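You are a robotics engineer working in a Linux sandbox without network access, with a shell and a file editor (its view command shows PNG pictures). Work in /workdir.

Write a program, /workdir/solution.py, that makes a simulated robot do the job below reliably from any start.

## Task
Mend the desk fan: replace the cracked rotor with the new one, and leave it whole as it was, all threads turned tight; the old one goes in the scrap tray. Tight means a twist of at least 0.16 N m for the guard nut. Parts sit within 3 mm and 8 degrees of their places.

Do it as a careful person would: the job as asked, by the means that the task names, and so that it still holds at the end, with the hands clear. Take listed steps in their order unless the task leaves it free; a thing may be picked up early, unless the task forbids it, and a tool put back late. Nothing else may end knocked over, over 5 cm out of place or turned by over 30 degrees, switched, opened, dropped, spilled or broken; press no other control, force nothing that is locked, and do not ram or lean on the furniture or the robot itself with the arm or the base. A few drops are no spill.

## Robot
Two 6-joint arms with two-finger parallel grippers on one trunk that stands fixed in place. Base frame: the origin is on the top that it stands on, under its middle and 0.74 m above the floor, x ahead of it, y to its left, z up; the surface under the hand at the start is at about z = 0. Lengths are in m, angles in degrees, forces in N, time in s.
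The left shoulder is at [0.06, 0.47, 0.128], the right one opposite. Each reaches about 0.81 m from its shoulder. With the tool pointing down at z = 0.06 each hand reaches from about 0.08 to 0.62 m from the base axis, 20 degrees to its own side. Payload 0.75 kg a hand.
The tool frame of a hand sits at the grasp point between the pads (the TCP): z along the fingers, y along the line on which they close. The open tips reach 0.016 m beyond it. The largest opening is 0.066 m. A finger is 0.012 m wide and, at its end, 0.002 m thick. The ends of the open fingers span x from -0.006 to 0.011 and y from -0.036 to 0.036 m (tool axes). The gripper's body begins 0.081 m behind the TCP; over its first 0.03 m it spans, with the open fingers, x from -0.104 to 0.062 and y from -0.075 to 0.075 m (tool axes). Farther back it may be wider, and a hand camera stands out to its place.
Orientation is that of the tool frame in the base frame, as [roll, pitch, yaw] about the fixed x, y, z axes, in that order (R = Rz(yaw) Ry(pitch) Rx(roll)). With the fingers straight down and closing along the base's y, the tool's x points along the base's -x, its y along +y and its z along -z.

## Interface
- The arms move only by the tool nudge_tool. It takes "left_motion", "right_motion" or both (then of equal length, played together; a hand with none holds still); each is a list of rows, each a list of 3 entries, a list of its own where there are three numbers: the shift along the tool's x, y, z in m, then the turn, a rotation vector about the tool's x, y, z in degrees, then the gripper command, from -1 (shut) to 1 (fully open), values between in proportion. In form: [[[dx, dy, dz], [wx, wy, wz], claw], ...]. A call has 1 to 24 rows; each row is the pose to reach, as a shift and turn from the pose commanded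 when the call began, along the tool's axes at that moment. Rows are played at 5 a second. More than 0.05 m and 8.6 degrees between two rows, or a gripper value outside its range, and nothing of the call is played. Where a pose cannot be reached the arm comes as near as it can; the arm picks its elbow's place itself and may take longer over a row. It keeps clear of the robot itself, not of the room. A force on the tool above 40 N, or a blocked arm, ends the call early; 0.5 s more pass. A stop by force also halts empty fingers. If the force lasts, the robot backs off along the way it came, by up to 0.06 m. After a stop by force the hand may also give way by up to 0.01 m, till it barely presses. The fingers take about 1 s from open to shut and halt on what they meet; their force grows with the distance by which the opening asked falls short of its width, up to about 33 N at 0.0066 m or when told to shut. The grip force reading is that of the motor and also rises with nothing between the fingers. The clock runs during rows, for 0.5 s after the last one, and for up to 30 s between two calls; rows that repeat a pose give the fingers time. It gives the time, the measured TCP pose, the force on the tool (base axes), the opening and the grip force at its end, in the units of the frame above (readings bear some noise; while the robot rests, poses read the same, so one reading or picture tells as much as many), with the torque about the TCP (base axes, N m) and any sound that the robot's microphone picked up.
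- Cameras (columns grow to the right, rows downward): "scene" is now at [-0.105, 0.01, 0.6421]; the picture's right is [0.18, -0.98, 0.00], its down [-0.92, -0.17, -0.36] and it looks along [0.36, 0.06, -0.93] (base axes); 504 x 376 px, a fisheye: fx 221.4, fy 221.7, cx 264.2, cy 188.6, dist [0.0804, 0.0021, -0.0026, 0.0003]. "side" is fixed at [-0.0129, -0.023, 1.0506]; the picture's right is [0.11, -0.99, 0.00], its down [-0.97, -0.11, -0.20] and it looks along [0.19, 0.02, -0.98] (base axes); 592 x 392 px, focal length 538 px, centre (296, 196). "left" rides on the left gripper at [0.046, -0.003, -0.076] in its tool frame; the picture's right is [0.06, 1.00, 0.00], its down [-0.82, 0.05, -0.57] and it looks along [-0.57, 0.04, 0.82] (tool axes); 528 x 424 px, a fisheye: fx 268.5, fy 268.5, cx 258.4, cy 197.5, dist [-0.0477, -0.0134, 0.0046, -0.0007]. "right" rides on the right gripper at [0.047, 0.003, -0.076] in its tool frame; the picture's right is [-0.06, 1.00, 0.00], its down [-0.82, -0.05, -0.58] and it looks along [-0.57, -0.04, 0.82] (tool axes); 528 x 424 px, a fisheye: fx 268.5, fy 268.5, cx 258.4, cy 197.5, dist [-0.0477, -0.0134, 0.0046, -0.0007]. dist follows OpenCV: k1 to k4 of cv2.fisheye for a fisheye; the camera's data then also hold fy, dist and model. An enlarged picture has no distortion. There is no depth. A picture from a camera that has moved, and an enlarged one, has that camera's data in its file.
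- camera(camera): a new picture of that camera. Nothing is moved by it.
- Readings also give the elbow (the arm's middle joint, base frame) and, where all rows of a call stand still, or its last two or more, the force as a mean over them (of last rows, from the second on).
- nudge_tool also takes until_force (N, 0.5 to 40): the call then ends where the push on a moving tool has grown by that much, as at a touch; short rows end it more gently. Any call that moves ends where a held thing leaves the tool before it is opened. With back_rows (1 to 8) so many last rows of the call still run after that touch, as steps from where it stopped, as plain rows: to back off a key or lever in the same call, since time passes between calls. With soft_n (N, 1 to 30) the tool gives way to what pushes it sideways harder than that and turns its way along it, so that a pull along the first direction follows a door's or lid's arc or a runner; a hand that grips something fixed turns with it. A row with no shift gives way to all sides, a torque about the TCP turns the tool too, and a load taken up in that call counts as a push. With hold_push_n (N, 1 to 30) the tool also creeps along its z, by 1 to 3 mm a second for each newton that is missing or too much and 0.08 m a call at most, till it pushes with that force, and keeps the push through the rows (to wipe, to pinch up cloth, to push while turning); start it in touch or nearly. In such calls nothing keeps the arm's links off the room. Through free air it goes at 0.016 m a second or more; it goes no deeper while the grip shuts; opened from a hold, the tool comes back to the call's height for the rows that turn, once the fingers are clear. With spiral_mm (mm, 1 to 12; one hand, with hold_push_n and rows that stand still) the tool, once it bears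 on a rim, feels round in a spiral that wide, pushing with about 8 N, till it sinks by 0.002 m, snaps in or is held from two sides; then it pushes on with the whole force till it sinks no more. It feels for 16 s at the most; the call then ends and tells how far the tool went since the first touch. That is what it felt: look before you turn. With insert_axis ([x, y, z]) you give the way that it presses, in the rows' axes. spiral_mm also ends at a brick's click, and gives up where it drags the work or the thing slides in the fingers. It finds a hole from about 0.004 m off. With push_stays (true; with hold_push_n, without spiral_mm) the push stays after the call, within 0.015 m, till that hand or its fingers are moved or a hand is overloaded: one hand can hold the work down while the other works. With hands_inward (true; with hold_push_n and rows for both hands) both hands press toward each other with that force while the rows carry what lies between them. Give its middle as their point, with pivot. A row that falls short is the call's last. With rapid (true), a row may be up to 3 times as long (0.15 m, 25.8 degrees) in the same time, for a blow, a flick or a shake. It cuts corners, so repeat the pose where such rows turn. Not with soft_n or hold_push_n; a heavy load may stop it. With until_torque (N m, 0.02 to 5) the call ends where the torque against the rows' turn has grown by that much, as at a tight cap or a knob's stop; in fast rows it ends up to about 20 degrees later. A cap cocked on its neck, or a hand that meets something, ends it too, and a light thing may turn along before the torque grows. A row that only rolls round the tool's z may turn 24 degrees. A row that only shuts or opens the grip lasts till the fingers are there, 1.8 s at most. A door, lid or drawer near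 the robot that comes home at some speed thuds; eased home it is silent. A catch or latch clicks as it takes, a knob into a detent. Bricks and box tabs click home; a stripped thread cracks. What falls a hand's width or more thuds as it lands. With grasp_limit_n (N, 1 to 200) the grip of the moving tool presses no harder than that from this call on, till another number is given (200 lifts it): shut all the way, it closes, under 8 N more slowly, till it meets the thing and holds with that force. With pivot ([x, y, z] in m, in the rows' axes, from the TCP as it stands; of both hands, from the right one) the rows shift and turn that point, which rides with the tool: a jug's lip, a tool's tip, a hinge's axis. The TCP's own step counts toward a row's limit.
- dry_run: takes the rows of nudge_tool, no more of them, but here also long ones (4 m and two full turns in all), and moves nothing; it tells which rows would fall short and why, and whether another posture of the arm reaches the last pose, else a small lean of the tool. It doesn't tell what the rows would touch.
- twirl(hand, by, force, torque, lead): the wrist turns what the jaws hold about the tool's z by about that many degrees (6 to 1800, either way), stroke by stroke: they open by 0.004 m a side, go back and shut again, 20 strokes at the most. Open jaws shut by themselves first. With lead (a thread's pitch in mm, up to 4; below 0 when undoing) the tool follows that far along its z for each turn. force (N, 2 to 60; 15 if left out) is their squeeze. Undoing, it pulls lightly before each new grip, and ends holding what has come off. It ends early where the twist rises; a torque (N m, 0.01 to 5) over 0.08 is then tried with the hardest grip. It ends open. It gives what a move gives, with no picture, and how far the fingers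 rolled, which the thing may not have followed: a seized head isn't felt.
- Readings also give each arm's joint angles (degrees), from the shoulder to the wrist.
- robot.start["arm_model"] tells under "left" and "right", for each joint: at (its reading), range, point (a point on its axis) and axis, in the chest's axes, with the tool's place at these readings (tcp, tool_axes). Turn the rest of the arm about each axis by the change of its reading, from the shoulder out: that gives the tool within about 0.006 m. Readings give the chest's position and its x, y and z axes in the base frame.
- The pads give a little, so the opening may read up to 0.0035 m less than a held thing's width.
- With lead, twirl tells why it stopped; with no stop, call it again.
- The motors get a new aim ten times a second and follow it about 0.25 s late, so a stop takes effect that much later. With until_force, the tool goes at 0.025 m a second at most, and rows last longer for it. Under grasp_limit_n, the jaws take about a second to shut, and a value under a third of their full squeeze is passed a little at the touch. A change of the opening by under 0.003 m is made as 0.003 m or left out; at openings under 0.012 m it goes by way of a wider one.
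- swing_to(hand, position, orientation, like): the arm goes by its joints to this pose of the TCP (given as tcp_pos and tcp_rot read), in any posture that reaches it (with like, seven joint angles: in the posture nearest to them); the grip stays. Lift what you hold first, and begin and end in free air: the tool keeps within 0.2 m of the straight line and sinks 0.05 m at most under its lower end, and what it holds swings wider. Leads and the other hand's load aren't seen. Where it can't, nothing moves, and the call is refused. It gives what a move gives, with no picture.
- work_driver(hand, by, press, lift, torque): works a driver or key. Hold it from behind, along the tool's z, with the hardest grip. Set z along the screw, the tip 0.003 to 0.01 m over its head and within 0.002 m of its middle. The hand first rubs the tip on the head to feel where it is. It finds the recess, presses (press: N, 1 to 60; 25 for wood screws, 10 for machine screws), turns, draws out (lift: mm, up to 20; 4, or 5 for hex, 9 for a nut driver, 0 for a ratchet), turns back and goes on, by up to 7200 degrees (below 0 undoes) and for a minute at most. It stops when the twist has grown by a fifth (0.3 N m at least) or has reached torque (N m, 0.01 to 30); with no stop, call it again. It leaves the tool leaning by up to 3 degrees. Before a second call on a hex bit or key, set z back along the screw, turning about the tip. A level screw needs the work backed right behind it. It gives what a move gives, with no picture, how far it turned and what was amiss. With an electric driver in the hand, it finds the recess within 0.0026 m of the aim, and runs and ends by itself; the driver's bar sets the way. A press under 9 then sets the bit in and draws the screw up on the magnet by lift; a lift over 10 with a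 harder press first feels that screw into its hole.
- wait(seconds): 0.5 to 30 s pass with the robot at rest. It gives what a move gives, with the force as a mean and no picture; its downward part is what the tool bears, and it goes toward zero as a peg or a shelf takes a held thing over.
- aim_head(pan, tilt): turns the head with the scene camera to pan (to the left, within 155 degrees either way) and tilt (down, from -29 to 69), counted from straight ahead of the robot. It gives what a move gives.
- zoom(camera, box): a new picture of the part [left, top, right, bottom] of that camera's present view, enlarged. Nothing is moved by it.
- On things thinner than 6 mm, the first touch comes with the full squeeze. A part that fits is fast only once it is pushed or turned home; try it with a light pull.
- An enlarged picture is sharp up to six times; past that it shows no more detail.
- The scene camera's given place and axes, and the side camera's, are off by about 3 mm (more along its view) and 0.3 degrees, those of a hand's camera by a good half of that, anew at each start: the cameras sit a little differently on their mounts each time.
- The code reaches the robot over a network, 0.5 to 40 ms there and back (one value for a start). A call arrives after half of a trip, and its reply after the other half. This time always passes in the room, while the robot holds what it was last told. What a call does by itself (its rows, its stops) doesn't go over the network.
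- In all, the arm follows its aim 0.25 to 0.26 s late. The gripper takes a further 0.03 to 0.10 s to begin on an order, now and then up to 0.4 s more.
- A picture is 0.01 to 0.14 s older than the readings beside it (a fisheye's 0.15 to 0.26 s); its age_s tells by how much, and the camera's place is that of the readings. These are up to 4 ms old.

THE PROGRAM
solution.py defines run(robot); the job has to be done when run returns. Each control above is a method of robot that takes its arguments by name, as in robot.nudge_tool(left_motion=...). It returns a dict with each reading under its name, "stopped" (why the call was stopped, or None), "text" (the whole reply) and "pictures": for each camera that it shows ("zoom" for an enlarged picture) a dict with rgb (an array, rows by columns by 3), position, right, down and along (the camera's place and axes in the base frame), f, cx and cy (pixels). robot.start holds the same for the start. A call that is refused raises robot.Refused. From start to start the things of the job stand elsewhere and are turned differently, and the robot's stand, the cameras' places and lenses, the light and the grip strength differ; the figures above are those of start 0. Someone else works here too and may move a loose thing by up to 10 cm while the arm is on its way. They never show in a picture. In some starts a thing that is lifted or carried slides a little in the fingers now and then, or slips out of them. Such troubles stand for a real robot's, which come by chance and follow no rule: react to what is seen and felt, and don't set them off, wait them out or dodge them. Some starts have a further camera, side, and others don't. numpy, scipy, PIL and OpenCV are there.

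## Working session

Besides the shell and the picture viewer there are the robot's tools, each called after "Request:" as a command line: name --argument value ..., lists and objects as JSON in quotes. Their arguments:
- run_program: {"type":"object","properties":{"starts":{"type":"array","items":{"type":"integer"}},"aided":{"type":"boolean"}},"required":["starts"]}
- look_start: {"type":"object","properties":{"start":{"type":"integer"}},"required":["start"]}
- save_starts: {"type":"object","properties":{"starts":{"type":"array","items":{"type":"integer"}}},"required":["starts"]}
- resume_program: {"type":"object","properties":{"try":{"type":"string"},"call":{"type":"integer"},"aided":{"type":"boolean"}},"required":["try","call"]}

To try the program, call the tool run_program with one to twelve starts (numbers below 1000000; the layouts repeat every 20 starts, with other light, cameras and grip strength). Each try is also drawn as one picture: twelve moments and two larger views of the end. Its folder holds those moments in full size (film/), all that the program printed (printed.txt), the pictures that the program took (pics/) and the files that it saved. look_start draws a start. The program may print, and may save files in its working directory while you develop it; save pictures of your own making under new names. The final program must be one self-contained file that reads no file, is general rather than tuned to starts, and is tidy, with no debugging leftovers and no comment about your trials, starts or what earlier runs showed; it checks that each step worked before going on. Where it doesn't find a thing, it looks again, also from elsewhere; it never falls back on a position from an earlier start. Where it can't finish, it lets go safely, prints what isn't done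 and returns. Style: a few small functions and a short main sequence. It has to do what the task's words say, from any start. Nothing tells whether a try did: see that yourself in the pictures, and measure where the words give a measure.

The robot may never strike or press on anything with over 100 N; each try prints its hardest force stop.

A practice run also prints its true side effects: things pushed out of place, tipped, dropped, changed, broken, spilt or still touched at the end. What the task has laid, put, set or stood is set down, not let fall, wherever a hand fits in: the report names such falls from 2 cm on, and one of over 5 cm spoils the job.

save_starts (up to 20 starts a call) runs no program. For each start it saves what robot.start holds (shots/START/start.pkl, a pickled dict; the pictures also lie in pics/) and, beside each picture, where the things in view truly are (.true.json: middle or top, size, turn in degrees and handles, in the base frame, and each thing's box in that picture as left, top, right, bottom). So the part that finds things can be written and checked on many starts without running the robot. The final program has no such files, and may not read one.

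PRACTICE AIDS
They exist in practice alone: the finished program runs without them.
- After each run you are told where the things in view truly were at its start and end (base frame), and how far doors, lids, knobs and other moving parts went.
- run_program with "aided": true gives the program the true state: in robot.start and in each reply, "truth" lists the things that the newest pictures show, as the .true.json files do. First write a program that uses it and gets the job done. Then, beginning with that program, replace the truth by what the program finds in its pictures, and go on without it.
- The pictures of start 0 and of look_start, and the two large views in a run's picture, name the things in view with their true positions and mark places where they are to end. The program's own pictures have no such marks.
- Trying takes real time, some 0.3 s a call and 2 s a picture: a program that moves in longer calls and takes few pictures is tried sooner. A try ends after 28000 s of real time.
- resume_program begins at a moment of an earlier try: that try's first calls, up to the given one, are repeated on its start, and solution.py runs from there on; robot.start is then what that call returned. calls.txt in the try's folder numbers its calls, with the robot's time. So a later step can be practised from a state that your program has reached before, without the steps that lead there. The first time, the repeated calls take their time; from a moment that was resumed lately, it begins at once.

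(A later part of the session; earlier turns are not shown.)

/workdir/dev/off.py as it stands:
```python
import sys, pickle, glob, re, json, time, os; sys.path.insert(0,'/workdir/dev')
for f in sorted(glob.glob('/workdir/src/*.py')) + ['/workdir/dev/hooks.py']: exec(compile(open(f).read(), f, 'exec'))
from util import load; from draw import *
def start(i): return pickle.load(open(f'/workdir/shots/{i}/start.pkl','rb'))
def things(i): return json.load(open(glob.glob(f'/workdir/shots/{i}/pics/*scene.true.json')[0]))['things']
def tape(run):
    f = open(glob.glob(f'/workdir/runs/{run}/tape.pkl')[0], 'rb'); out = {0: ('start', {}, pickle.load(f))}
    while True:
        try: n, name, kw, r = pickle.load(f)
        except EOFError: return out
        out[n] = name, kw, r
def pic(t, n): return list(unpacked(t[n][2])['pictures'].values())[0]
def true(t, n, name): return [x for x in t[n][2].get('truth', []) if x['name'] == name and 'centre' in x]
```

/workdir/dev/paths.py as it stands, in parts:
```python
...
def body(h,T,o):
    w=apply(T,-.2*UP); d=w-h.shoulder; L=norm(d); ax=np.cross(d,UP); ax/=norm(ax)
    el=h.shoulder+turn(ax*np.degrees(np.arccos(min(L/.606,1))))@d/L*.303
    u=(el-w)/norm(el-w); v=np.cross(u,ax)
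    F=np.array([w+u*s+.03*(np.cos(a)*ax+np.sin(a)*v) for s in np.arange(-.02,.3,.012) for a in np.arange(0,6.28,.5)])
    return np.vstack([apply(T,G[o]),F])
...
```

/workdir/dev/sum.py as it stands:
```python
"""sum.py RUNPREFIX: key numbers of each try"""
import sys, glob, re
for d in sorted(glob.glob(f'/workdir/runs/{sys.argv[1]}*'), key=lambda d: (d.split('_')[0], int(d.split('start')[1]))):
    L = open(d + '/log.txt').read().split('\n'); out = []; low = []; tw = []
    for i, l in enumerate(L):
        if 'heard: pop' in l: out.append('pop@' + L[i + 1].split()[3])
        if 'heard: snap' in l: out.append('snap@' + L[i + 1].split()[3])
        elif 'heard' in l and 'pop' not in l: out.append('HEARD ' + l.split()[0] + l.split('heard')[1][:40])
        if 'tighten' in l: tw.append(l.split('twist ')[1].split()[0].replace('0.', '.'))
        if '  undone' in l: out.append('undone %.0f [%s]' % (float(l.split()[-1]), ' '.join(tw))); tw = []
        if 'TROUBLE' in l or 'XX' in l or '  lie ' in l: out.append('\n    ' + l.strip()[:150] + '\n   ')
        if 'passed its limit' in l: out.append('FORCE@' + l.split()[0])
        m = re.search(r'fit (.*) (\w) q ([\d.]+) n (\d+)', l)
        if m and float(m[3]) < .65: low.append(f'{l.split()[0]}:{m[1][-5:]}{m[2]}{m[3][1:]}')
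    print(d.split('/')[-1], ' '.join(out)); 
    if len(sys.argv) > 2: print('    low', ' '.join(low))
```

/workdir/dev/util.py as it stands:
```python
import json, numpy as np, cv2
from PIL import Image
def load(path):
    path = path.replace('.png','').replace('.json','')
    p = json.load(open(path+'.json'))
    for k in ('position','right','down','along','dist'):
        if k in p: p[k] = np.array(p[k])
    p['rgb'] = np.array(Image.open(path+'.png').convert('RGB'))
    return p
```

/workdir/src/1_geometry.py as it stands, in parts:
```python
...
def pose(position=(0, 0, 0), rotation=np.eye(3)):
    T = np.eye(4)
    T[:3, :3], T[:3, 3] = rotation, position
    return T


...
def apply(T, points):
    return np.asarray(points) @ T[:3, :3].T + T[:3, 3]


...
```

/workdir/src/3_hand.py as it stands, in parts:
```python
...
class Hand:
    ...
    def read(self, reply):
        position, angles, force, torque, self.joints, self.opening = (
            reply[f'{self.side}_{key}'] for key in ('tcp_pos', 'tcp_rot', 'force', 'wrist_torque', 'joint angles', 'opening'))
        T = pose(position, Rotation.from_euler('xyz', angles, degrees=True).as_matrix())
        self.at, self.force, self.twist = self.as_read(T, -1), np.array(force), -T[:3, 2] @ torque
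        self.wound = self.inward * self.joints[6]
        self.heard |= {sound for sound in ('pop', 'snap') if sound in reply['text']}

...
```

```bash
cd /workdir; python3 dev/sum.py 057 | grep -v '^ *$\|XX shifted\|for practice\|HEARD' | cut -c1-170
```

```text
057_start83 
    102  170 XX drop nut [27.2 -185.8 69.8]
    109  183 XX lies [('d nut', [0.176, 0.052, 0.106], 0), ('d nut', [0.036, -0.196, 0.008], 0)]
    pop@17 snap@6 
    526  775 XX flipped [([0.002, 0.197, 0.008], 0), ([0.258, -0.259, 0.013], 90)]
    529  776   lie 1 [255.9 -254.7 13.0] ('right', 33, 10)
    570  840   lie 0 [64.7 -181.0 0.0] ('right', 0, 0)
    undone -16 [.10 .38] 
    743 1130 XX flipped [([0.353, 0.438, 0.013], 90)]
    788 1194 XX flipped []
    792 1195   lie 2 [11.5 180.4 5.0] ('left', 33, 100)
    799 1208 TROUBLE doing up the left nut out of reach
    804 1213 TROUBLE clearing away out of reach
    821 1234   lie 2 [11.6 180.5 5.0] ('left', 33, 100)
    828 1248 TROUBLE doing up the left nut out of reach
    832 1252 TROUBLE clearing away out of reach
    835 1255 TROUBLE clearing away out of reach
    852 1276   lie 2 [11.5 180.5 5.0] ('left', 33, 100)
    859 1289 TROUBLE doing up the left nut out of reach
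    876 1311   lie 2 [11.5 180.5 5.0] ('left', 33, 100)
    883 1324 TROUBLE doing up the left nut out of reach
    887 1328 TROUBLE clearing away out of reach
    890 1331 TROUBLE clearing away out of reach
    903 1348   lie 2 [11.5 180.5 5.0] ('left', 33, 100)
    910 1362 TROUBLE doing up the left nut out of reach
    914 1366 TROUBLE clearing away out of reach
    917 1368 TROUBLE clearing away out of reach
    920 1371 TROUBLE clearing away out of reach
057_start84 pop@23 
    383  543 XX drop new rotor [348.5 -33.6 153.6]
    389  553 XX lies [('rotor', [0.341, -0.034, 0.079], 0)]
    snap@9 
    529  735 TROUBLE doing up the right nut out of reach
    564  782   lie 1 [252.5 -255.3 13.0] ('right', 33, 10)
    581  812 TROUBLE doing up the right nut out of reach
    619  862   lie 0 [258.7 -259.1 0.0] ('right', 0, 0)
    undone -5 [.09 .32] 
    753 1079 TROUBLE doing up the left nut out of reach
    764 1097 TROUBLE clearing away out of reach
    775 1115 TROUBLE clearing away out of reach
    786 1134 TROUBLE clearing away out of reach
    808 1160   lie 0 [364.2 -124.3 99.0] ('left', 33, 0)
    814 1169 TROUBLE doing up the left nut out of reach
    854 1221   lie 0 [385.3 -91.0 99.0] ('left', 33, 0)
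    FORCE@874 
    874 1252 TROUBLE doing up the left nut stopped in row 4 (left hand): the force on the tool passed its limit at 40 N (the readings are from after the s
    FORCE@874 FORCE@877 
    877 1256 TROUBLE clearing away stopped in row 5 (left hand): the force on the tool passed its limit at 40 N (the readings are from after the stop); th
    FORCE@877 FORCE@879 
    879 1259 TROUBLE clearing away stopped in row 6 (left hand): the force on the tool passed its limit at 40 N (the readings are from after the stop); th
    FORCE@879 FORCE@882 
    882 1263 TROUBLE clearing away stopped in row 4 (left hand): the force on the tool passed its limit at 40 N (the readings are from after the stop); th
    FORCE@882 FORCE@883 
    883 1264 TROUBLE doing up the left nut stopped in row 4 (left hand): the force on the tool passed its limit at 40 N (the readings are from after the s
    FORCE@883 FORCE@886 
    886 1268 TROUBLE clearing away stopped in row 5 (left hand): the force on the tool passed its limit at 40 N (the readings are from after the stop); th
    FORCE@886 FORCE@888 
    888 1271 TROUBLE clearing away stopped in row 6 (left hand): the force on the tool passed its limit at 40 N (the readings are from after the stop); th
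    FORCE@888 FORCE@890 
    890 1274 TROUBLE clearing away stopped in row 6 (left hand): the force on the tool passed its limit at 40 N (the readings are from after the stop); th
    FORCE@890 FORCE@891 
    891 1275 TROUBLE doing up the left nut stopped in row 3 (left hand): the force on the tool passed its limit at 40 N (the readings are from after the s
    FORCE@891 FORCE@894 
    894 1279 TROUBLE clearing away stopped in row 4 (left hand): the force on the tool passed its limit at 40 N (the readings are from after the stop); th
    FORCE@894 FORCE@896 
    896 1282 TROUBLE clearing away stopped in row 6 (left hand): the force on the tool passed its limit at 40 N (the readings are from after the stop); th
    FORCE@896 FORCE@899 
    899 1286 TROUBLE clearing away stopped in row 4 (left hand): the force on the tool passed its limit at 40 N (the readings are from after the stop); th
    FORCE@899
057_start88 
    227  364 XX drop nut [307.0 164.0 324.1]
    234  377 XX lies [('d nut', [0.242, -0.237, 0.013], 90), ('d nut', [0.071, -0.182, 0.008], 0)]
    pop@23 snap@9 
    505  732   lie 0 [70.6 -179.7 0.0] ('right', 0, 0)
    undone -2 [.21 .37] 
    633  950   lie 1 [244.7 -235.6 13.0] ('right', 33, 10)
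    676 1014   lie 0 [43.1 154.1 0.0] ('left', 0, 0)
    undone -4 [.26 .40]
057_start89 
    96  157 XX drop nut [365.2 -97.7 169.0]
    103  171 XX lies [('d nut', [0.265, 0.068, 0.106], 0), ('d nut', [0.394, -0.203, 0.008], 180)]
    pop@23 snap@12 
    466  670   lie 2 [399.1 -201.1 5.0] ('right', 33, 100)
    483  697 TROUBLE doing up the right nut out of reach
    496  719 TROUBLE clearing away out of reach
    509  740 TROUBLE clearing away out of reach
    514  746 TROUBLE clearing away out of reach
    524  758   lie 0 [82.8 157.9 0.0] ('right', 33, 0)
    530  767 TROUBLE doing up the right nut out of reach
    541  778   lie 0 [419.5 -400.0 0.0] ('right', 0, 0)
    undone 10 [.09 .33] 
    696 1037 TROUBLE doing up the left nut out of reach
    699 1039 TROUBLE clearing away out of reach
    702 1042 TROUBLE clearing away out of reach
    705 1045 TROUBLE clearing away out of reach
    706 1046 TROUBLE doing up the left nut out of reach
    709 1048 TROUBLE clearing away out of reach
    712 1051 TROUBLE clearing away out of reach
    716 1056 TROUBLE clearing away out of reach
    717 1057 TROUBLE doing up the left nut out of reach
    718 1058 TROUBLE clearing away out of reach
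    719 1059 TROUBLE clearing away out of reach
    720 1060 TROUBLE clearing away out of reach
    721 1061 TROUBLE doing up the left nut out of reach
    722 1062 TROUBLE clearing away out of reach
    723 1062 TROUBLE clearing away out of reach
    724 1064 TROUBLE clearing away out of reach
    725 1064 TROUBLE doing up the left nut out of reach
    726 1065 TROUBLE clearing away out of reach
    727 1066 TROUBLE clearing away out of reach
    728 1067 TROUBLE clearing away out of reach
057_start91 
    pop@17 snap@9 
    443  654 XX drop guard [232.6 -16.6 167.2]
    450  666 XX lies [('guard', [0.231, -0.011, 0.104], 0), ('d nut', [0.003, 0.248, 0.008], 0), ('d nut', [0.247, -0.235, 0.008], 0)]
    552  799   lie 0 [245.9 -233.7 0.0] ('right', 0, 0)
    undone 8 [.03 .25 .29] 
    667  996   lie 0 [4.1 248.9 0.0] ('left', 0, 0)
    undone 16 [.24 .27]
057_start92 
    95  149 XX drop nut [311.3 -120.8 173.0]
    102  163 XX lies [('d nut', [0.255, 0.037, 0.106], 0), ('d nut', [0.315, -0.132, 0.113], 0)]
    115  174   lie 0 [314.5 -131.3 99.0] ('right', 0, 0)
    154  222   lie 0 [97.9 -181.9 0.0] ('right', 0, 0)
    pop@17 snap@6 
    510  708   lie 0 [97.9 -182.0 0.0] ('right', 0, 0)
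    undone 8 [.14 .40] 
    627  902   lie 0 [28.5 182.7 0.0] ('left', 0, 0)
    undone 4 [.27]
057_start93 
    pop@20 
    383  567 XX drop new rotor [154.3 -228.0 101.5]
    390  580 XX lies [('rotor', [0.158, -0.197, 0.014], 0)]
    snap@6 
    547  796 XX flipped [([0.159, 0.088, 0.008], 0), ([0.139, -0.199, 0.013], 90)]
    587  850 XX flipped [([0.159, 0.088, 0.008], 0), ([0.269, -0.267, 0.008], 180)]
    590  851   lie 2 [267.0 -268.0 5.0] ('right', 33, 100)
    621  896 TROUBLE doing up the right nut out of reach
    624  899 TROUBLE clearing away out of reach
    627  902 TROUBLE clearing away out of reach
    630  905 TROUBLE clearing away out of reach
    632  906 TROUBLE doing up the right nut out of reach
    635  910 TROUBLE clearing away out of reach
    638  914 TROUBLE clearing away stopped in row 5 (right hand): the arm was blocked (upper arm on something outside); the commanded pose is now the meas
    641  917 TROUBLE clearing away stopped in row 2 (right hand): the arm was blocked (upper arm on something outside); the commanded pose is now the meas
    643  919 TROUBLE doing up the right nut out of reach
    645  920 TROUBLE clearing away out of reach
    647  922 TROUBLE clearing away out of reach
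    649  924 TROUBLE clearing away out of reach
    651  925 TROUBLE doing up the right nut out of reach
    653  926 TROUBLE clearing away out of reach
    655  928 TROUBLE clearing away out of reach
    657  930 TROUBLE clearing away out of reach
    659  932 TROUBLE doing up the right nut out of reach
    661  935 TROUBLE clearing away out of reach
    663  937 TROUBLE clearing away out of reach
    665  939 TROUBLE clearing away out of reach
057_start94 pop@23 
    363  543 XX drop cracked rotor [330.7 266.0 107.9]
    369  554 XX lies [('rotor', [0.331, 0.265, 0.018], 0)]
    snap@9 
    551  796 TROUBLE doing up the right nut out of reach
    554  799 TROUBLE clearing away out of reach
    557  801 TROUBLE clearing away out of reach
    560  804 TROUBLE clearing away out of reach
    562  805 TROUBLE doing up the right nut out of reach
    566  810 TROUBLE clearing away stopped in row 2 (right hand): the arm was blocked (upper arm on something outside); the commanded pose is now the meas
    570  813 TROUBLE clearing away stopped in row 1 (right hand): the arm was blocked (upper arm on something outside); the commanded pose is now the meas
    574  816 TROUBLE clearing away stopped in row 1 (right hand): the arm was blocked (upper arm on something outside); the commanded pose is now the meas
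    576  818 TROUBLE doing up the right nut out of reach
    579  821 TROUBLE clearing away stopped in row 2 (right hand): the arm was blocked (upper arm on something outside); the commanded pose is now the meas
    582  824 TROUBLE clearing away stopped in row 2 (right hand): the arm was blocked (upper arm on something outside); the commanded pose is now the meas
    585  828 TROUBLE clearing away stopped in row 2 (right hand): the arm was blocked (upper arm on something outside); the commanded pose is now the meas
    587  830 TROUBLE doing up the right nut stopped in row 2 (right hand): the arm was blocked (upper arm on something outside); the commanded pose is now
    590  833 TROUBLE clearing away stopped in row 2 (right hand): the arm was blocked (upper arm on something outside); the commanded pose is now the meas
    593  836 TROUBLE clearing away stopped in row 2 (right hand): the arm was blocked (upper arm on something outside); the commanded pose is now the meas
    596  840 TROUBLE clearing away stopped in row 2 (right hand): the arm was blocked (upper arm on something outside); the commanded pose is now the meas
    598  842 TROUBLE doing up the right nut stopped in row 4 (right hand): the arm was blocked (upper arm on something outside); the commanded pose is now
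    602  845 TROUBLE clearing away stopped in row 1 (right hand): the arm was blocked (upper arm on something outside); the commanded pose is now the meas
    606  849 TROUBLE clearing away stopped in row 1 (right hand): the arm was blocked (upper arm on something outside); the commanded pose is now the meas
    610  852 TROUBLE clearing away stopped in row 1 (right hand): the arm was blocked (upper arm on something outside); the commanded pose is now the meas
```

```bash
cd /workdir; cat > dev/e_oor.py <<'E'
import sys, pickle, numpy as np
for spec in sys.argv[1:]:
    run, side, a, b = spec.split(':'); a, b = int(a), int(b); print(run)
    f = open(f'/workdir/runs/{run}/tape.pkl', 'rb'); s = pickle.load(f)
    while True:
        try: n, name, kw, r = pickle.load(f)
        except EOFError: break
        if n > b: break
        if n < a or r['pictures'] or not (side + '_motion' in kw or kw.get('hand') == side): continue
        t = [l for l in r['text'].split('\n') if 'out of reach' in l]
        print(' ', n, name[:5], len(kw.get(side + '_motion', [])), np.round(r[side + '_tcp_pos'], 2), np.round(r[side + '_tcp_rot']), np.round(r[side + '_joint angles']), t and t[0][:150] or '')
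print(s['arm_model']['right']['range'])
E
python3 dev/e_oor.py 057_start83:left:795:800 057_start89:right:476:483 057_start94:right:543:554 057_start93:right:615:624
```

```text
057_start83
  797 nudge 2 [0.35 0.41 0.33] [173.  -1. 168.] [ 17.  -8.   0.  80.  -8. 109.   2.] 
  798 nudge 24 [0.12 0.17 0.33] [173. -10. 102.] [ 83.  -1.   0.  73.  -7. 118.   2.] 
  799 nudge 16 [0.01 0.17 0.14] [172. -26.  84.] [103.  10.   0.  98.  -5.  99.   5.] left hand out of reach, approached as far as the arm can: row 13 (row 13: the arm would meet the robot's body; short by 0.006 m and 1.0 degrees)
  800 nudge 2 [0.01 0.17 0.14] [172. -27.  84.] [102.  10.   0.  98.  -5.  99.   5.] 
057_start89
  477 nudge 8 [ 0.4  -0.2   0.02] [-178.  -34. -143.] [ 39.  49.   0.  59.  -1. 106.   1.] 
  478 nudge 2 [ 0.4  -0.2   0.02] [-178.  -34. -143.] [ 39.  49.   0.  59.  -1. 106.   1.] 
  479 nudge 4 [ 0.4  -0.2   0.02] [-178.  -34. -143.] [ 39.  49.   0.  59.  -1. 106.   1.] 
  480 nudge 4 [ 0.41 -0.2   0.04] [-178.  -31. -143.] [ 39.  46.   0.  59.  -1. 106.   1.] 
  482 nudge 24 [ 0.15 -0.15  0.18] [-178.   11. -105.] [ 76. -11.   0. 113.  -2.  67.   2.] 
  483 nudge 9 [ 0.13 -0.15  0.09] [-177.   44. -100.] [ 79. -18.   0. 150. -29.   5.  29.] right hand out of reach, approached as far as the arm can: row 7 (row 7: the arm can't take that pose from this posture; short by 0.004 m and 1.0 degr
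057_start94
  543 nudge 2 [ 0.25 -0.18  0.03] [-178.   45. -123.] [ 57.  -0.   0. 151.   5. -16.  -5.] 
  544 nudge 2 [ 0.25 -0.18  0.03] [-178.   46. -123.] [ 57.   0.   0. 152.   5. -18.  -5.] 
  545 nudge 2 [ 0.25 -0.18  0.03] [-178.   46. -123.] [ 57.   0.   0. 152.   6. -18.  -6.] 
  546 nudge 2 [ 0.25 -0.18  0.03] [-178.   46. -122.] [ 57.   0.   0. 152.   4. -18.  -5.] 
  547 nudge 2 [ 0.25 -0.18  0.03] [-178.   46. -122.] [ 57.   0.   0. 152.   5. -18.  -5.] 
  548 nudge 2 [ 0.25 -0.18  0.03] [-178.   46. -122.] [ 57.  -1.   0. 152.   4. -17.  -4.] 
  549 nudge 5 [ 0.24 -0.2   0.06] [-179.   47. -123.] [ 57. -11.   0. 155.   7. -11.  -7.] 
  551 nudge 24 [ 0.24 -0.21  0.07] [-178.   45. -122.] [ 57. -15.   0. 154.  21.  -4. -22.] right hand out of reach, approached as far as the arm can: row 1 (row 1: the arm can't take that pose from this posture; short by 0.018 m and 2.0 degr
  552 nudge 2 [ 0.24 -0.2   0.07] [-178.   44. -122.] [ 57. -15.   0. 153.  23.  -3. -24.] 
  553 nudge 2 [ 0.24 -0.2   0.07] [-178.   45. -122.] [ 57. -16.   0. 153.  26.  -2. -27.] 
  554 nudge 5 [ 0.24 -0.2   0.08] [-179.   46. -122.] [ 57. -18.   0. 153.  26.  -2. -27.] right hand out of reach, approached as far as the arm can: row 1 (row 1: the arm can't take that pose from this posture; short by 0.004 m and 0.0 degr
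057_start93
  615 nudge 2 [ 0.12 -0.16  0.03] [ 178.   45. -101.] [ 78.  -5.   0. 157.  -7. -17.   6.] 
  616 nudge 2 [ 0.12 -0.16  0.03] [ 178.   45. -101.] [ 78.  -5.   0. 157.  -8. -17.   7.] 
  617 nudge 2 [ 0.12 -0.16  0.03] [ 178.   45. -102.] [ 78.  -5.   0. 157.  -8. -17.   7.] 
  618 nudge 2 [ 0.12 -0.16  0.03] [ 178.   46. -102.] [ 78.  -6.   0. 157.  -7. -17.   7.] 
  619 nudge 5 [ 0.11 -0.18  0.06] [ 178.   47. -102.] [ 78. -18.   0. 160. -15.  -9.  15.] 
  621 nudge 24 [ 0.11 -0.19  0.06] [ 178.   45. -102.] [ 78. -20.   0. 160. -23.  -5.  23.] right hand out of reach, approached as far as the arm can: row 1 (row 1: the arm can't take that pose from this posture; short by 0.027 m and 4.0 degr
  622 nudge 2 [ 0.11 -0.18  0.06] [ 178.   46. -102.] [ 78. -20.   0. 159. -26.  -5.  26.] 
  623 nudge 2 [ 0.11 -0.18  0.07] [ 178.   47. -102.] [ 78. -22.   0. 159. -28.  -5.  28.] 
  624 nudge 5 [ 0.11 -0.19  0.08] [ 178.   48. -103.] [ 78. -26.   0. 159. -40.  -2.  41.] right hand out of reach, approached as far as the arm can: row 2 (row 2: the arm can't take that pose from this posture; short by 0.006 m and 0.0 degr
[[-175.0, 175.0], [-104.0, 70.0], [0.0, 0.0], [2.0, 178.0], [-175.0, 175.0], [-105.0, 126.0], [-175.0, 175.0]]
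```

```bash
cd /workdir; cat > dev/e_lim.py <<'E'
exec(open('/workdir/dev/off.py').read())
PTS = np.array([(-0.115, 0, -0.1), (-0.115, 0, -0.14), (0.062, 0, -0.09), (0, 0.076, -0.09), (0, -0.076, -0.09), (0, 0, -0.2)])
for run in sorted(glob.glob('/workdir/runs/053*') + glob.glob('/workdir/runs/055*') + glob.glob('/workdir/runs/056*')) + ['/workdir/runs/057_start83']:
    f = open(run + '/tape.pkl', 'rb'); pickle.load(f); near = (9, 0); bend = (9, 0); body = []
    while True:
        try: n, name, kw, r = pickle.load(f)
        except EOFError: break
        if r['pictures'] or 'left_tcp_pos' not in r: continue
        for s in ('left', 'right'):
            if s + '_motion' not in kw: continue
            T = pose(r[s + '_tcp_pos'], Rotation.from_euler('xyz', r[s + '_tcp_rot'], degrees=True).as_matrix()); j = r[s + '_joint angles']
            d = norm(apply(T, PTS)[:, :2], axis=1)
            if "robot's body" in r['text']: body.append((n, round(d.min(), 3), int(d.argmin()), apply(T, PTS)[d.argmin()].round(3).tolist()))
            else: near = min(near, (round(d.min(), 3), n, int(d.argmin())))
            bend = min(bend, (round(np.sin(np.radians(j[5])) * np.cos(np.radians(j[4])), 2), n))
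    print(run[-11:], *near, '|', *bend, body[:2] or '')
E
timeout 550 python3 dev/e_lim.py | tr '\n' ';'
```

```text
053_start21 0.1 245 0 | 0.68 270 ;053_start24 0.111 427 3 | 0.52 334 ;053_start25 0.083 631 1 | 0.49 353 ;053_start29 0.119 190 4 | 0.69 282 ;053_start31 0.07 208 1 | 0.69 278 ;053_start32 0.068 560 0 | 0.54 317 ;053_start33 0.066 451 1 | 0.1 318 ;053_start34 0.113 136 3 | 0.35 358 ;053_start35 0.045 227 4 | 0.41 312 ;053_start36 0.112 502 3 | 0.49 364 ;053_start38 0.135 414 0 | 0.31 298 ;053_start41 0.135 248 4 | 0.69 281 ;055_start44 0.123 408 3 | 0.4 317 ;055_start47 0.117 582 4 | 0.47 322 ;055_start50 0.092 239 1 | 0.4 324 ;055_start57 0.095 242 1 | 0.61 280 ;056_start60 0.078 633 0 | 0.29 334 ;056_start61 0.122 98 1 | 0.69 290 ;056_start62 0.087 536 3 | 0.26 301 ;056_start65 0.1 267 4 | 0.43 387 ;056_start66 0.036 277 4 | 0.52 409 [(556, np.float64(0.068), 5, [-0.005, 0.067, 0.293]), (584, np.float64(0.066), 5, [-0.006, 0.066, 0.292])];056_start67 0.06 660 1 | 0.32 650 ;056_start70 0.106 530 1 | 0.54 388 ;056_start77 0.099 595 0 | 0.59 304 ;057_start83 0.026 839 0 | 0.02 778 [(799, np.float64(0.027), 1, [-0.026, 0.008, 0.217]), (804, np.float64(0.026), 1, [-0.026, 0.003, 0.255])];
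```

```bash
cd /workdir && wc -l src/*.py && cat src/1_geometry.py src/3_hand.py
```

```text
   81 src/1_geometry.py
  340 src/2_vision.py
  270 src/3_hand.py
  124 src/4_bench.py
  473 src/5_steps.py
 1288 total
"""Mends a desk fan: nuts and guard off, cracked rotor to the scrap tray, new rotor on, guard and nuts back.

Poses are 4 x 4 matrices in the base frame; lengths are in m, angles in degrees. The fan's frame has its origin in
the top face of the seated guard and its x axis through the two studs. Parts are found by colour with the scene
camera and measured by fitting their outlines. The arms read a little off, so each hand measures a part again with
its own camera, close up, before it touches it.
"""
from collections import namedtuple
from itertools import product

import cv2
import numpy as np
from numpy.linalg import inv, norm
from scipy.spatial.transform import Rotation


class Trouble(Exception):
    """A step did not work out."""


# ---------------------------------------------------------------- Poses

UP = np.array([0.0, 0.0, 1.0])


def turn(vector):
    return Rotation.from_rotvec(vector, degrees=True).as_matrix()


def turn_of(rotation):
    return Rotation.from_matrix(rotation).as_rotvec(degrees=True)


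def pose(position=(0, 0, 0), rotation=np.eye(3)):
    T = np.eye(4)
    T[:3, :3], T[:3, 3] = rotation, position
    return T


def spin(yaw):
    return pose(rotation=turn(UP * yaw))


def above(T, height):
    return pose(UP * height) @ T


def apply(T, points):
    return np.asarray(points) @ T[:3, :3].T + T[:3, 3]


def moved(T, step):
    return pose(T[:3, 3] + step[:3], turn(step[3:]) @ T[:3, :3])


def offset(T, start):
    """The shift and turn, in base axes, that lead from start to T."""
    return np.r_[T[:3, 3] - start[:3, 3], turn_of(T[:3, :3] @ start[:3, :3].T)]


def bearing(vector):
    return np.degrees(np.arctan2(vector[1], vector[0]))


def wrapped(angle, period=360):
    return (angle + period / 2) % period - period / 2


def apart(A, B):
    return norm(A[:2, 3] - B[:2, 3])


def tilt_of(T):
    return np.degrees(np.arccos(np.clip(T[2, 2], -1, 1)))


def hand_down(yaw, lean=0.0):
    """A tool that points down, with its camera opposite to yaw and leaning back to that side."""
    return spin(yaw) @ pose(rotation=turn([0, 180 - lean, 0]))


# ---------------------------------------------------------------- Arms

STIFFNESS = np.array([150, 150, 250, 50, 80, 13])  # of the joints, in N m a radian
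OPEN, WRIST, ARM = 0.066, 0.2, 0.606  # the widest opening, TCP to wrist, and wrist to shoulder at full stretch
LOW, HIGH = 0.19, 0.33  # the heights at which a hand travels: over the fan, and over what stands behind it
NEAREST = 0.3  # the least distance from the shoulder at which it does so
WOUND, ROLL_AXIS = 166, np.array([0.001, 0, 0])  # how far the wrist rolls either way, and about which point of the tool
SAG, MOST_BIAS = np.array([0, 0, 0.004, 0, 0, 0]), np.array([0.007, 0.007, 0.007, 2, 2, 2])


def between(A, B, step=0.035):
    x = offset(B, A)
    count = int(max(1, np.ceil(norm(x[:3]) / step), np.ceil(norm(x[3:]) / 8)))
    return [moved(A, x * i / count) for i in range(1, count + 1)]


def play(paths, **options):
    """Moves the hands along their paths, in step; False where the torque that was asked for stopped them."""
    hand = next(iter(paths))
    for i in range(0, len(paths[hand]), 24):
        rows = {h.side + '_motion': [h.row(T) for T in path[i:i + 24]] for h, path in paths.items()}
        reply = hand.robot.nudge_tool(**rows, **options)
        stopped = reply['stopped'] or 'out of reach' * ('out of reach' in reply['text'])
        for h in (hand, hand.other):
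            h.read(reply)
            if 'force' in stopped or stopped and h in paths:
                h.aim = h.at
            elif h in paths:
                h.aim = paths[h][i:i + 24][-1]
        if 'torque' in stopped:
            return False
        if stopped:
            raise Trouble(stopped)
    return True


class Hand:
    """An arm with its gripper and camera. at is the tool's pose and aim the one commanded, both without the tilt
    by which the readings are off. eye is the camera's place in the tool frame, as the fingers in its picture show it.
    load is the part that it carries, and held that part's pose in the tool frame. Nothing tall stands nearer than
    free_ahead."""

    def __init__(self, robot, side):
        self.robot, self.side, self.other = robot, side, None
        self.model = robot.start['arm_model'][side]
        self.shoulder = np.add(self.model['point'][1], robot.start['chest position'])
        self.inward = -np.sign(self.shoulder[1])
        self.tilt, self.bias, self.claw, self.heard = np.zeros(3), SAG, 1.0, set()
        self.load, self.held, self.free_ahead = None, np.eye(4), 0.0
        self.read(robot.start)
        self.aim = self.at
        view = View(robot.start['pictures'][side])
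        fingers, fitting = refine(view, self.at, lambda eye: FINGERS, [0.003] * 3 + [0.05] * 3, self.at, (14, 10, 6, 4, 3, 2))
        self.eye = apply(inv(fingers if fitting.mean() > 0.6 else self.at), view.eye)
        log(side, 'camera at', f1(self.eye * 1000), f1(apply(inv(self.at), view.eye) * 1000), 'q %.2f' % fitting.mean())  #DEV

    def read(self, reply):
        position, angles, force, torque, self.joints, self.opening = (
            reply[f'{self.side}_{key}'] for key in ('tcp_pos', 'tcp_rot', 'force', 'wrist_torque', 'joint angles', 'opening'))
        T = pose(position, Rotation.from_euler('xyz', angles, degrees=True).as_matrix())
        self.at, self.force, self.twist = self.as_read(T, -1), np.array(force), -T[:3, 2] @ torque
        self.wound = self.inward * self.joints[6]
        self.heard |= {sound for sound in ('pop', 'snap') if sound in reply['text']}

    def row(self, T):
        step = inv(self.as_read(self.aim)) @ self.as_read(T)
        return [step[:3, 3].tolist(), turn_of(step[:3, :3]).tolist(), self.claw]

    def sync(self):
        """Parks, and commands that pose outright, since all rows count from the commanded one."""
        self.park()
        T = self.as_read(self.aim)
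        angles = Rotation.from_matrix(T[:3, :3]).as_euler('xyz', degrees=True)
        self.read(self.robot.swing_to(hand=self.side, position=T[:3, 3].tolist(), orientation=angles.tolist(), like=self.joints))

    # Poses

    def heading(self, T):
        return bearing(T[:3, 3] - self.shoulder)

    def reach(self, T):
        return norm(T[:2, 3] - self.shoulder[:2])

    def as_read(self, T, sign=1):
        """A pose of the tool as the arm reads it; sign -1 leads back."""
        return moved(T, np.r_[0, 0, 0, sign * turn(UP * self.heading(T)) @ self.tilt])

    def set_tilt(self, tilt):
        aim, at, self.tilt = self.as_read(self.aim), self.as_read(self.at), tilt
        self.aim, self.at = self.as_read(aim, -1), self.as_read(at, -1)
        log('  tilt', self.side, f1(self.tilt))  #DEV

    def level_by(self, T):
        """Learns the tilt of the readings from the measured pose of a level part; gives that pose without it."""
        seen = inv(self.at) @ T
        self.set_tilt(self.tilt + turn(-UP * self.heading(self.at)) @ np.degrees(np.cross(UP, T[:3, 2])))
        return self.at @ seen

    def facing(self, T, rolls=(0, 45, -45, 90, -90, 150, -150)):
        """The pose T of the load, turned about its own axis so that the wrist comes to stand at the first of these
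        rolls that suits the arm."""
        poses = [T @ spin(self.heading(T) - roll - bearing(-(T @ inv(self.held))[:, 0])) for roll in rolls]
        return next((P for P in poses if self.at_ease(above(P @ inv(self.held), 0.025))), poses[0])

    def raised(self, T, degrees):
        """T swung up about the shoulder."""
        axis = np.cross(T[:3, 3] - self.shoulder, UP)
        return pose(self.shoulder, turn(axis * degrees / norm(axis))) @ pose(-self.shoulder) @ T

    def at_ease(self, T):
        """Whether at T the arm is not stretched out, not folded back toward the wall, and not bent too far at the wrist."""
        T = self.as_read(T)
        wrist = (apply(T, -WRIST * UP) - self.shoulder) / ARM
        rise, fold = np.degrees([np.arcsin(wrist[2] / norm(wrist)), np.arccos(min(norm(wrist), 1))])
        forearm = turn(UP * bearing(wrist)) @ turn([0, fold - rise, 0])[:, 0]
        return fold > 15 and rise + fold < 92 and forearm @ T[:3, 2] > np.cos(np.radians(119))

    def leaning(self, T, lean):
        return moved(T, np.r_[0, 0, 0, turn(UP * self.heading(T)) @ [0, -lean, 0]])

    def lean_for(self, T):
        """How far the arm asks the tool at T to lean toward the shoulder."""
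        return next((lean for lean in sorted(range(-60, 60), key=abs) if self.at_ease(self.leaning(T, lean))), 0)

    def within_reach(self, T):
        return self.leaning(T, self.lean_for(T))

    def pushing(self, T, force):
        """The command beyond T at which the soft joints push with that force."""
        F, axes, points = np.eye(4), [], []
        for i in (0, 1, 3, 4, 5, 6):
            axes.append(F[:3, :3] @ self.model['axis'][i])
            points.append(apply(F, self.model['point'][i]))
            F = pose(points[-1], turn(axes[-1] * (self.joints[i] - self.model['at'][i]))) @ pose(-points[-1]) @ F
        levers = np.cross(axes, apply(F, self.model['tcp']) - np.array(points))
        give = levers @ force / STIFFNESS
        return moved(T, np.r_[give @ levers, np.degrees(give @ axes)])

    # Moves

    def follow(self, poses, step=0.035):
        """Goes straight from pose to pose, and comes to rest."""
        play({self: [T for A, B in zip([self.aim] + poses, poses) for T in between(A, B, step)] + poses[-1:]})

    def travel(self, T):
        """Takes the load, or the empty tool, to T: up, round the shoulder and down."""
        T = self.within_reach(T @ inv(self.held))
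        a, b = (np.r_[self.heading(P), max(self.reach(P), NEAREST), turn_of(hand_down(self.heading(P))[:3, :3].T @ P[:3, :3])]
                for P in (self.aim, T))
        count = int(np.ceil(max(abs(b[0] - a[0]) / 3.5 + norm(b[2:] - a[2:]) / 8, abs(b[1] - a[1]) / 0.03, 1)))
        way = [self.aloft(heading, reach, 0) @ pose(rotation=turn(twist)) for heading, reach, *twist in np.linspace(a, b, count + 1)]
        ahead = max(P[0, 3] for P in way) + 0.04 + (self.load.size / 2 if self.load else 0)
        height = max(self.aim[2, 3], T[2, 3], LOW if ahead < self.free_ahead else HIGH)
        self.follow([self.within_reach(above(P, height)) for P in way] + [T])

    def aloft(self, heading, reach, height, lean=0):
        return pose((*self.shoulder[:2], height)) @ spin(heading) @ pose((reach, 0, 0)) @ hand_down(0, lean)

    def lookout(self, heading, reach, lean=0):
        """Goes to a high pose; heading counts toward the other arm."""
        T = self.within_reach(self.aloft(self.inward * heading, reach, HIGH, lean))
        if norm(T - self.aim) > 0.001:
            self.travel(T @ self.held)

    def park(self):
        self.lookout(12, NEAREST)

    def settle(self, T, within=0.001):
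        """Brings the load, or the empty tool, to T. It comes from above, so that the shoulder's play is always
        taken up the same way, and learns how far off the arm comes to rest."""
        T = self.within_reach(T @ inv(self.held))
        for _ in range(6):
            miss = offset(T, self.at)
            if norm(miss[:2]) < within and abs(miss[2]) < max(within, 0.002) and norm(miss[3:]) < 1.5:
                break
            arc = [self.raised(moved(T, self.bias), a) for a in (3.5, 2, 1, 0.5, 0.2, 0, 0)]
            play({self: between(self.aim, arc[0]) + arc})
            self.bias = SAG + np.clip(self.bias - SAG + 0.7 * offset(T, self.at), -MOST_BIAS, MOST_BIAS)
        log('  settle', _, f1(offset(T, self.at) * K6), 'bias', f1(self.bias * K6))  #DEV
        if norm(offset(T, self.at)[:3]) > within + 0.004:
            self.bias = SAG
            raise Trouble(f'the {self.side} hand is blocked')

    def touch_down(self, stalls=2):
        """Sinks by small steps until the tool bears on something or stalls that often in a row; at first from the
        shoulder alone, which keeps it on its line."""
        heights = [self.at[2, 3]]
        for step in range(17):
            if self.force[2] > 18 or step >= stalls and heights[-1 - stalls] - heights[-1] < 0.0012 * stalls:
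                return
            self.follow([self.raised(self.aim, np.degrees(-0.004 / self.reach(self.at))) if step < 3 else above(self.aim, -0.004)])
            heights.append(self.at[2, 3])
            log('    sink', f1([1000 * (heights[-2] - heights[-1])]), f1(self.at[:3, 3] * 1000), self.force)  #DEV
        raise Trouble(f'the {self.load.name} finds nothing to stand on')

    def lift(self, height):
        """Swings up from the shoulder until the tool has risen that far."""
        goal = self.at[2, 3] + height
        for _ in range(12):
            missing = goal - self.at[2, 3]
            if missing > 0:
                self.follow([self.raised(self.aim, np.degrees((missing + 0.003) / self.reach(self.at)))], 0.008)

    def relax(self):
        """Takes back whatever the tool presses with."""
        self.follow([moved(self.at, self.bias)], 0.01)

    def roll(self, degrees, rate=22, pitch=0.0, centre=ROLL_AXIS, **options):
        """Screws the tool round the line along its z through centre."""
        angles, axis = np.linspace(0, degrees, 2 + int(abs(degrees) / rate))[1:], centre - ROLL_AXIS
        return play({self: [self.aim @ pose(axis + UP * pitch * a / 360, turn(UP * a)) @ pose(-axis) for a in angles]}, **options)

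    def wind(self, angle):
        """Rolls the wrist to that angle, and comes to rest."""
        self.roll(angle - self.wound)
        self.follow([self.aim])

    def spread(self, opening):
        self.claw = float(np.clip(2 * opening / OPEN - 1, -1, 1))
        play({self: [self.aim] * 2})

    def shut(self, width):
        self.spread(0)
        if abs(self.opening - width) > 0.003:
            raise Trouble(f'the {self.side} fingers hold {self.opening:.4f} m, not {width} m')

    def carry(self, part, T):
        self.load, self.held = part, inv(self.at) @ T

    def unload(self):
        self.load, self.held = None, np.eye(4)

    def release(self):
        """Opens the fingers and draws them back."""
        self.relax()
        self.unload()
        if self.claw == -1:
            self.spread(self.opening + 0.014)
        self.lift(0.004)
        self.follow([self.aim @ pose(-UP * 0.035)], 0.01)

    # Sight

    def look(self):
        return View(self.robot.camera(camera=self.side)['pictures'][self.side], self)

    def check_load(self):
        """Measures anew how the load sits in the fingers, where it may slide and tip; gives the picture."""
        view = self.look()
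        if not self.load:
            return view
        T, quality = None, 0.0
        for tip in (0, 12, -12, 24, -24) if self.load.size > BROAD else [0]:
            if quality < 0.65:
                guess = self.at @ pose(UP * 0.01, turn([0, tip, 0])) @ pose(-UP * 0.01) @ self.held
                T, quality = max((T, quality), fit(view, self.load, guess, 0.008, 6, 0.005, 6), key=lambda found: found[1])
        if quality < FAIR:
            raise Trouble(f'the {self.load.name} has slipped')
        self.held = inv(self.at) @ T
        return view

    def measure(self, part, guess, span=0.006, yaw_span=0, rise=0.004, tilt=1.0, least=FAIR):
        """The pose of a part that lies near guess, as this arm finds it."""
        view = self.check_load()
        if self.load and self.load is not GUARD:
            part = behind(part, inv(guess) @ self.at @ self.held @ pose(UP * 0.009), self.load.size / 2 + 0.004)
        T, quality = fit(view, part, guess, span, yaw_span, rise, tilt)
        if quality < least:
            raise Trouble(f'the {part.name} is not where it was')
        return T
```

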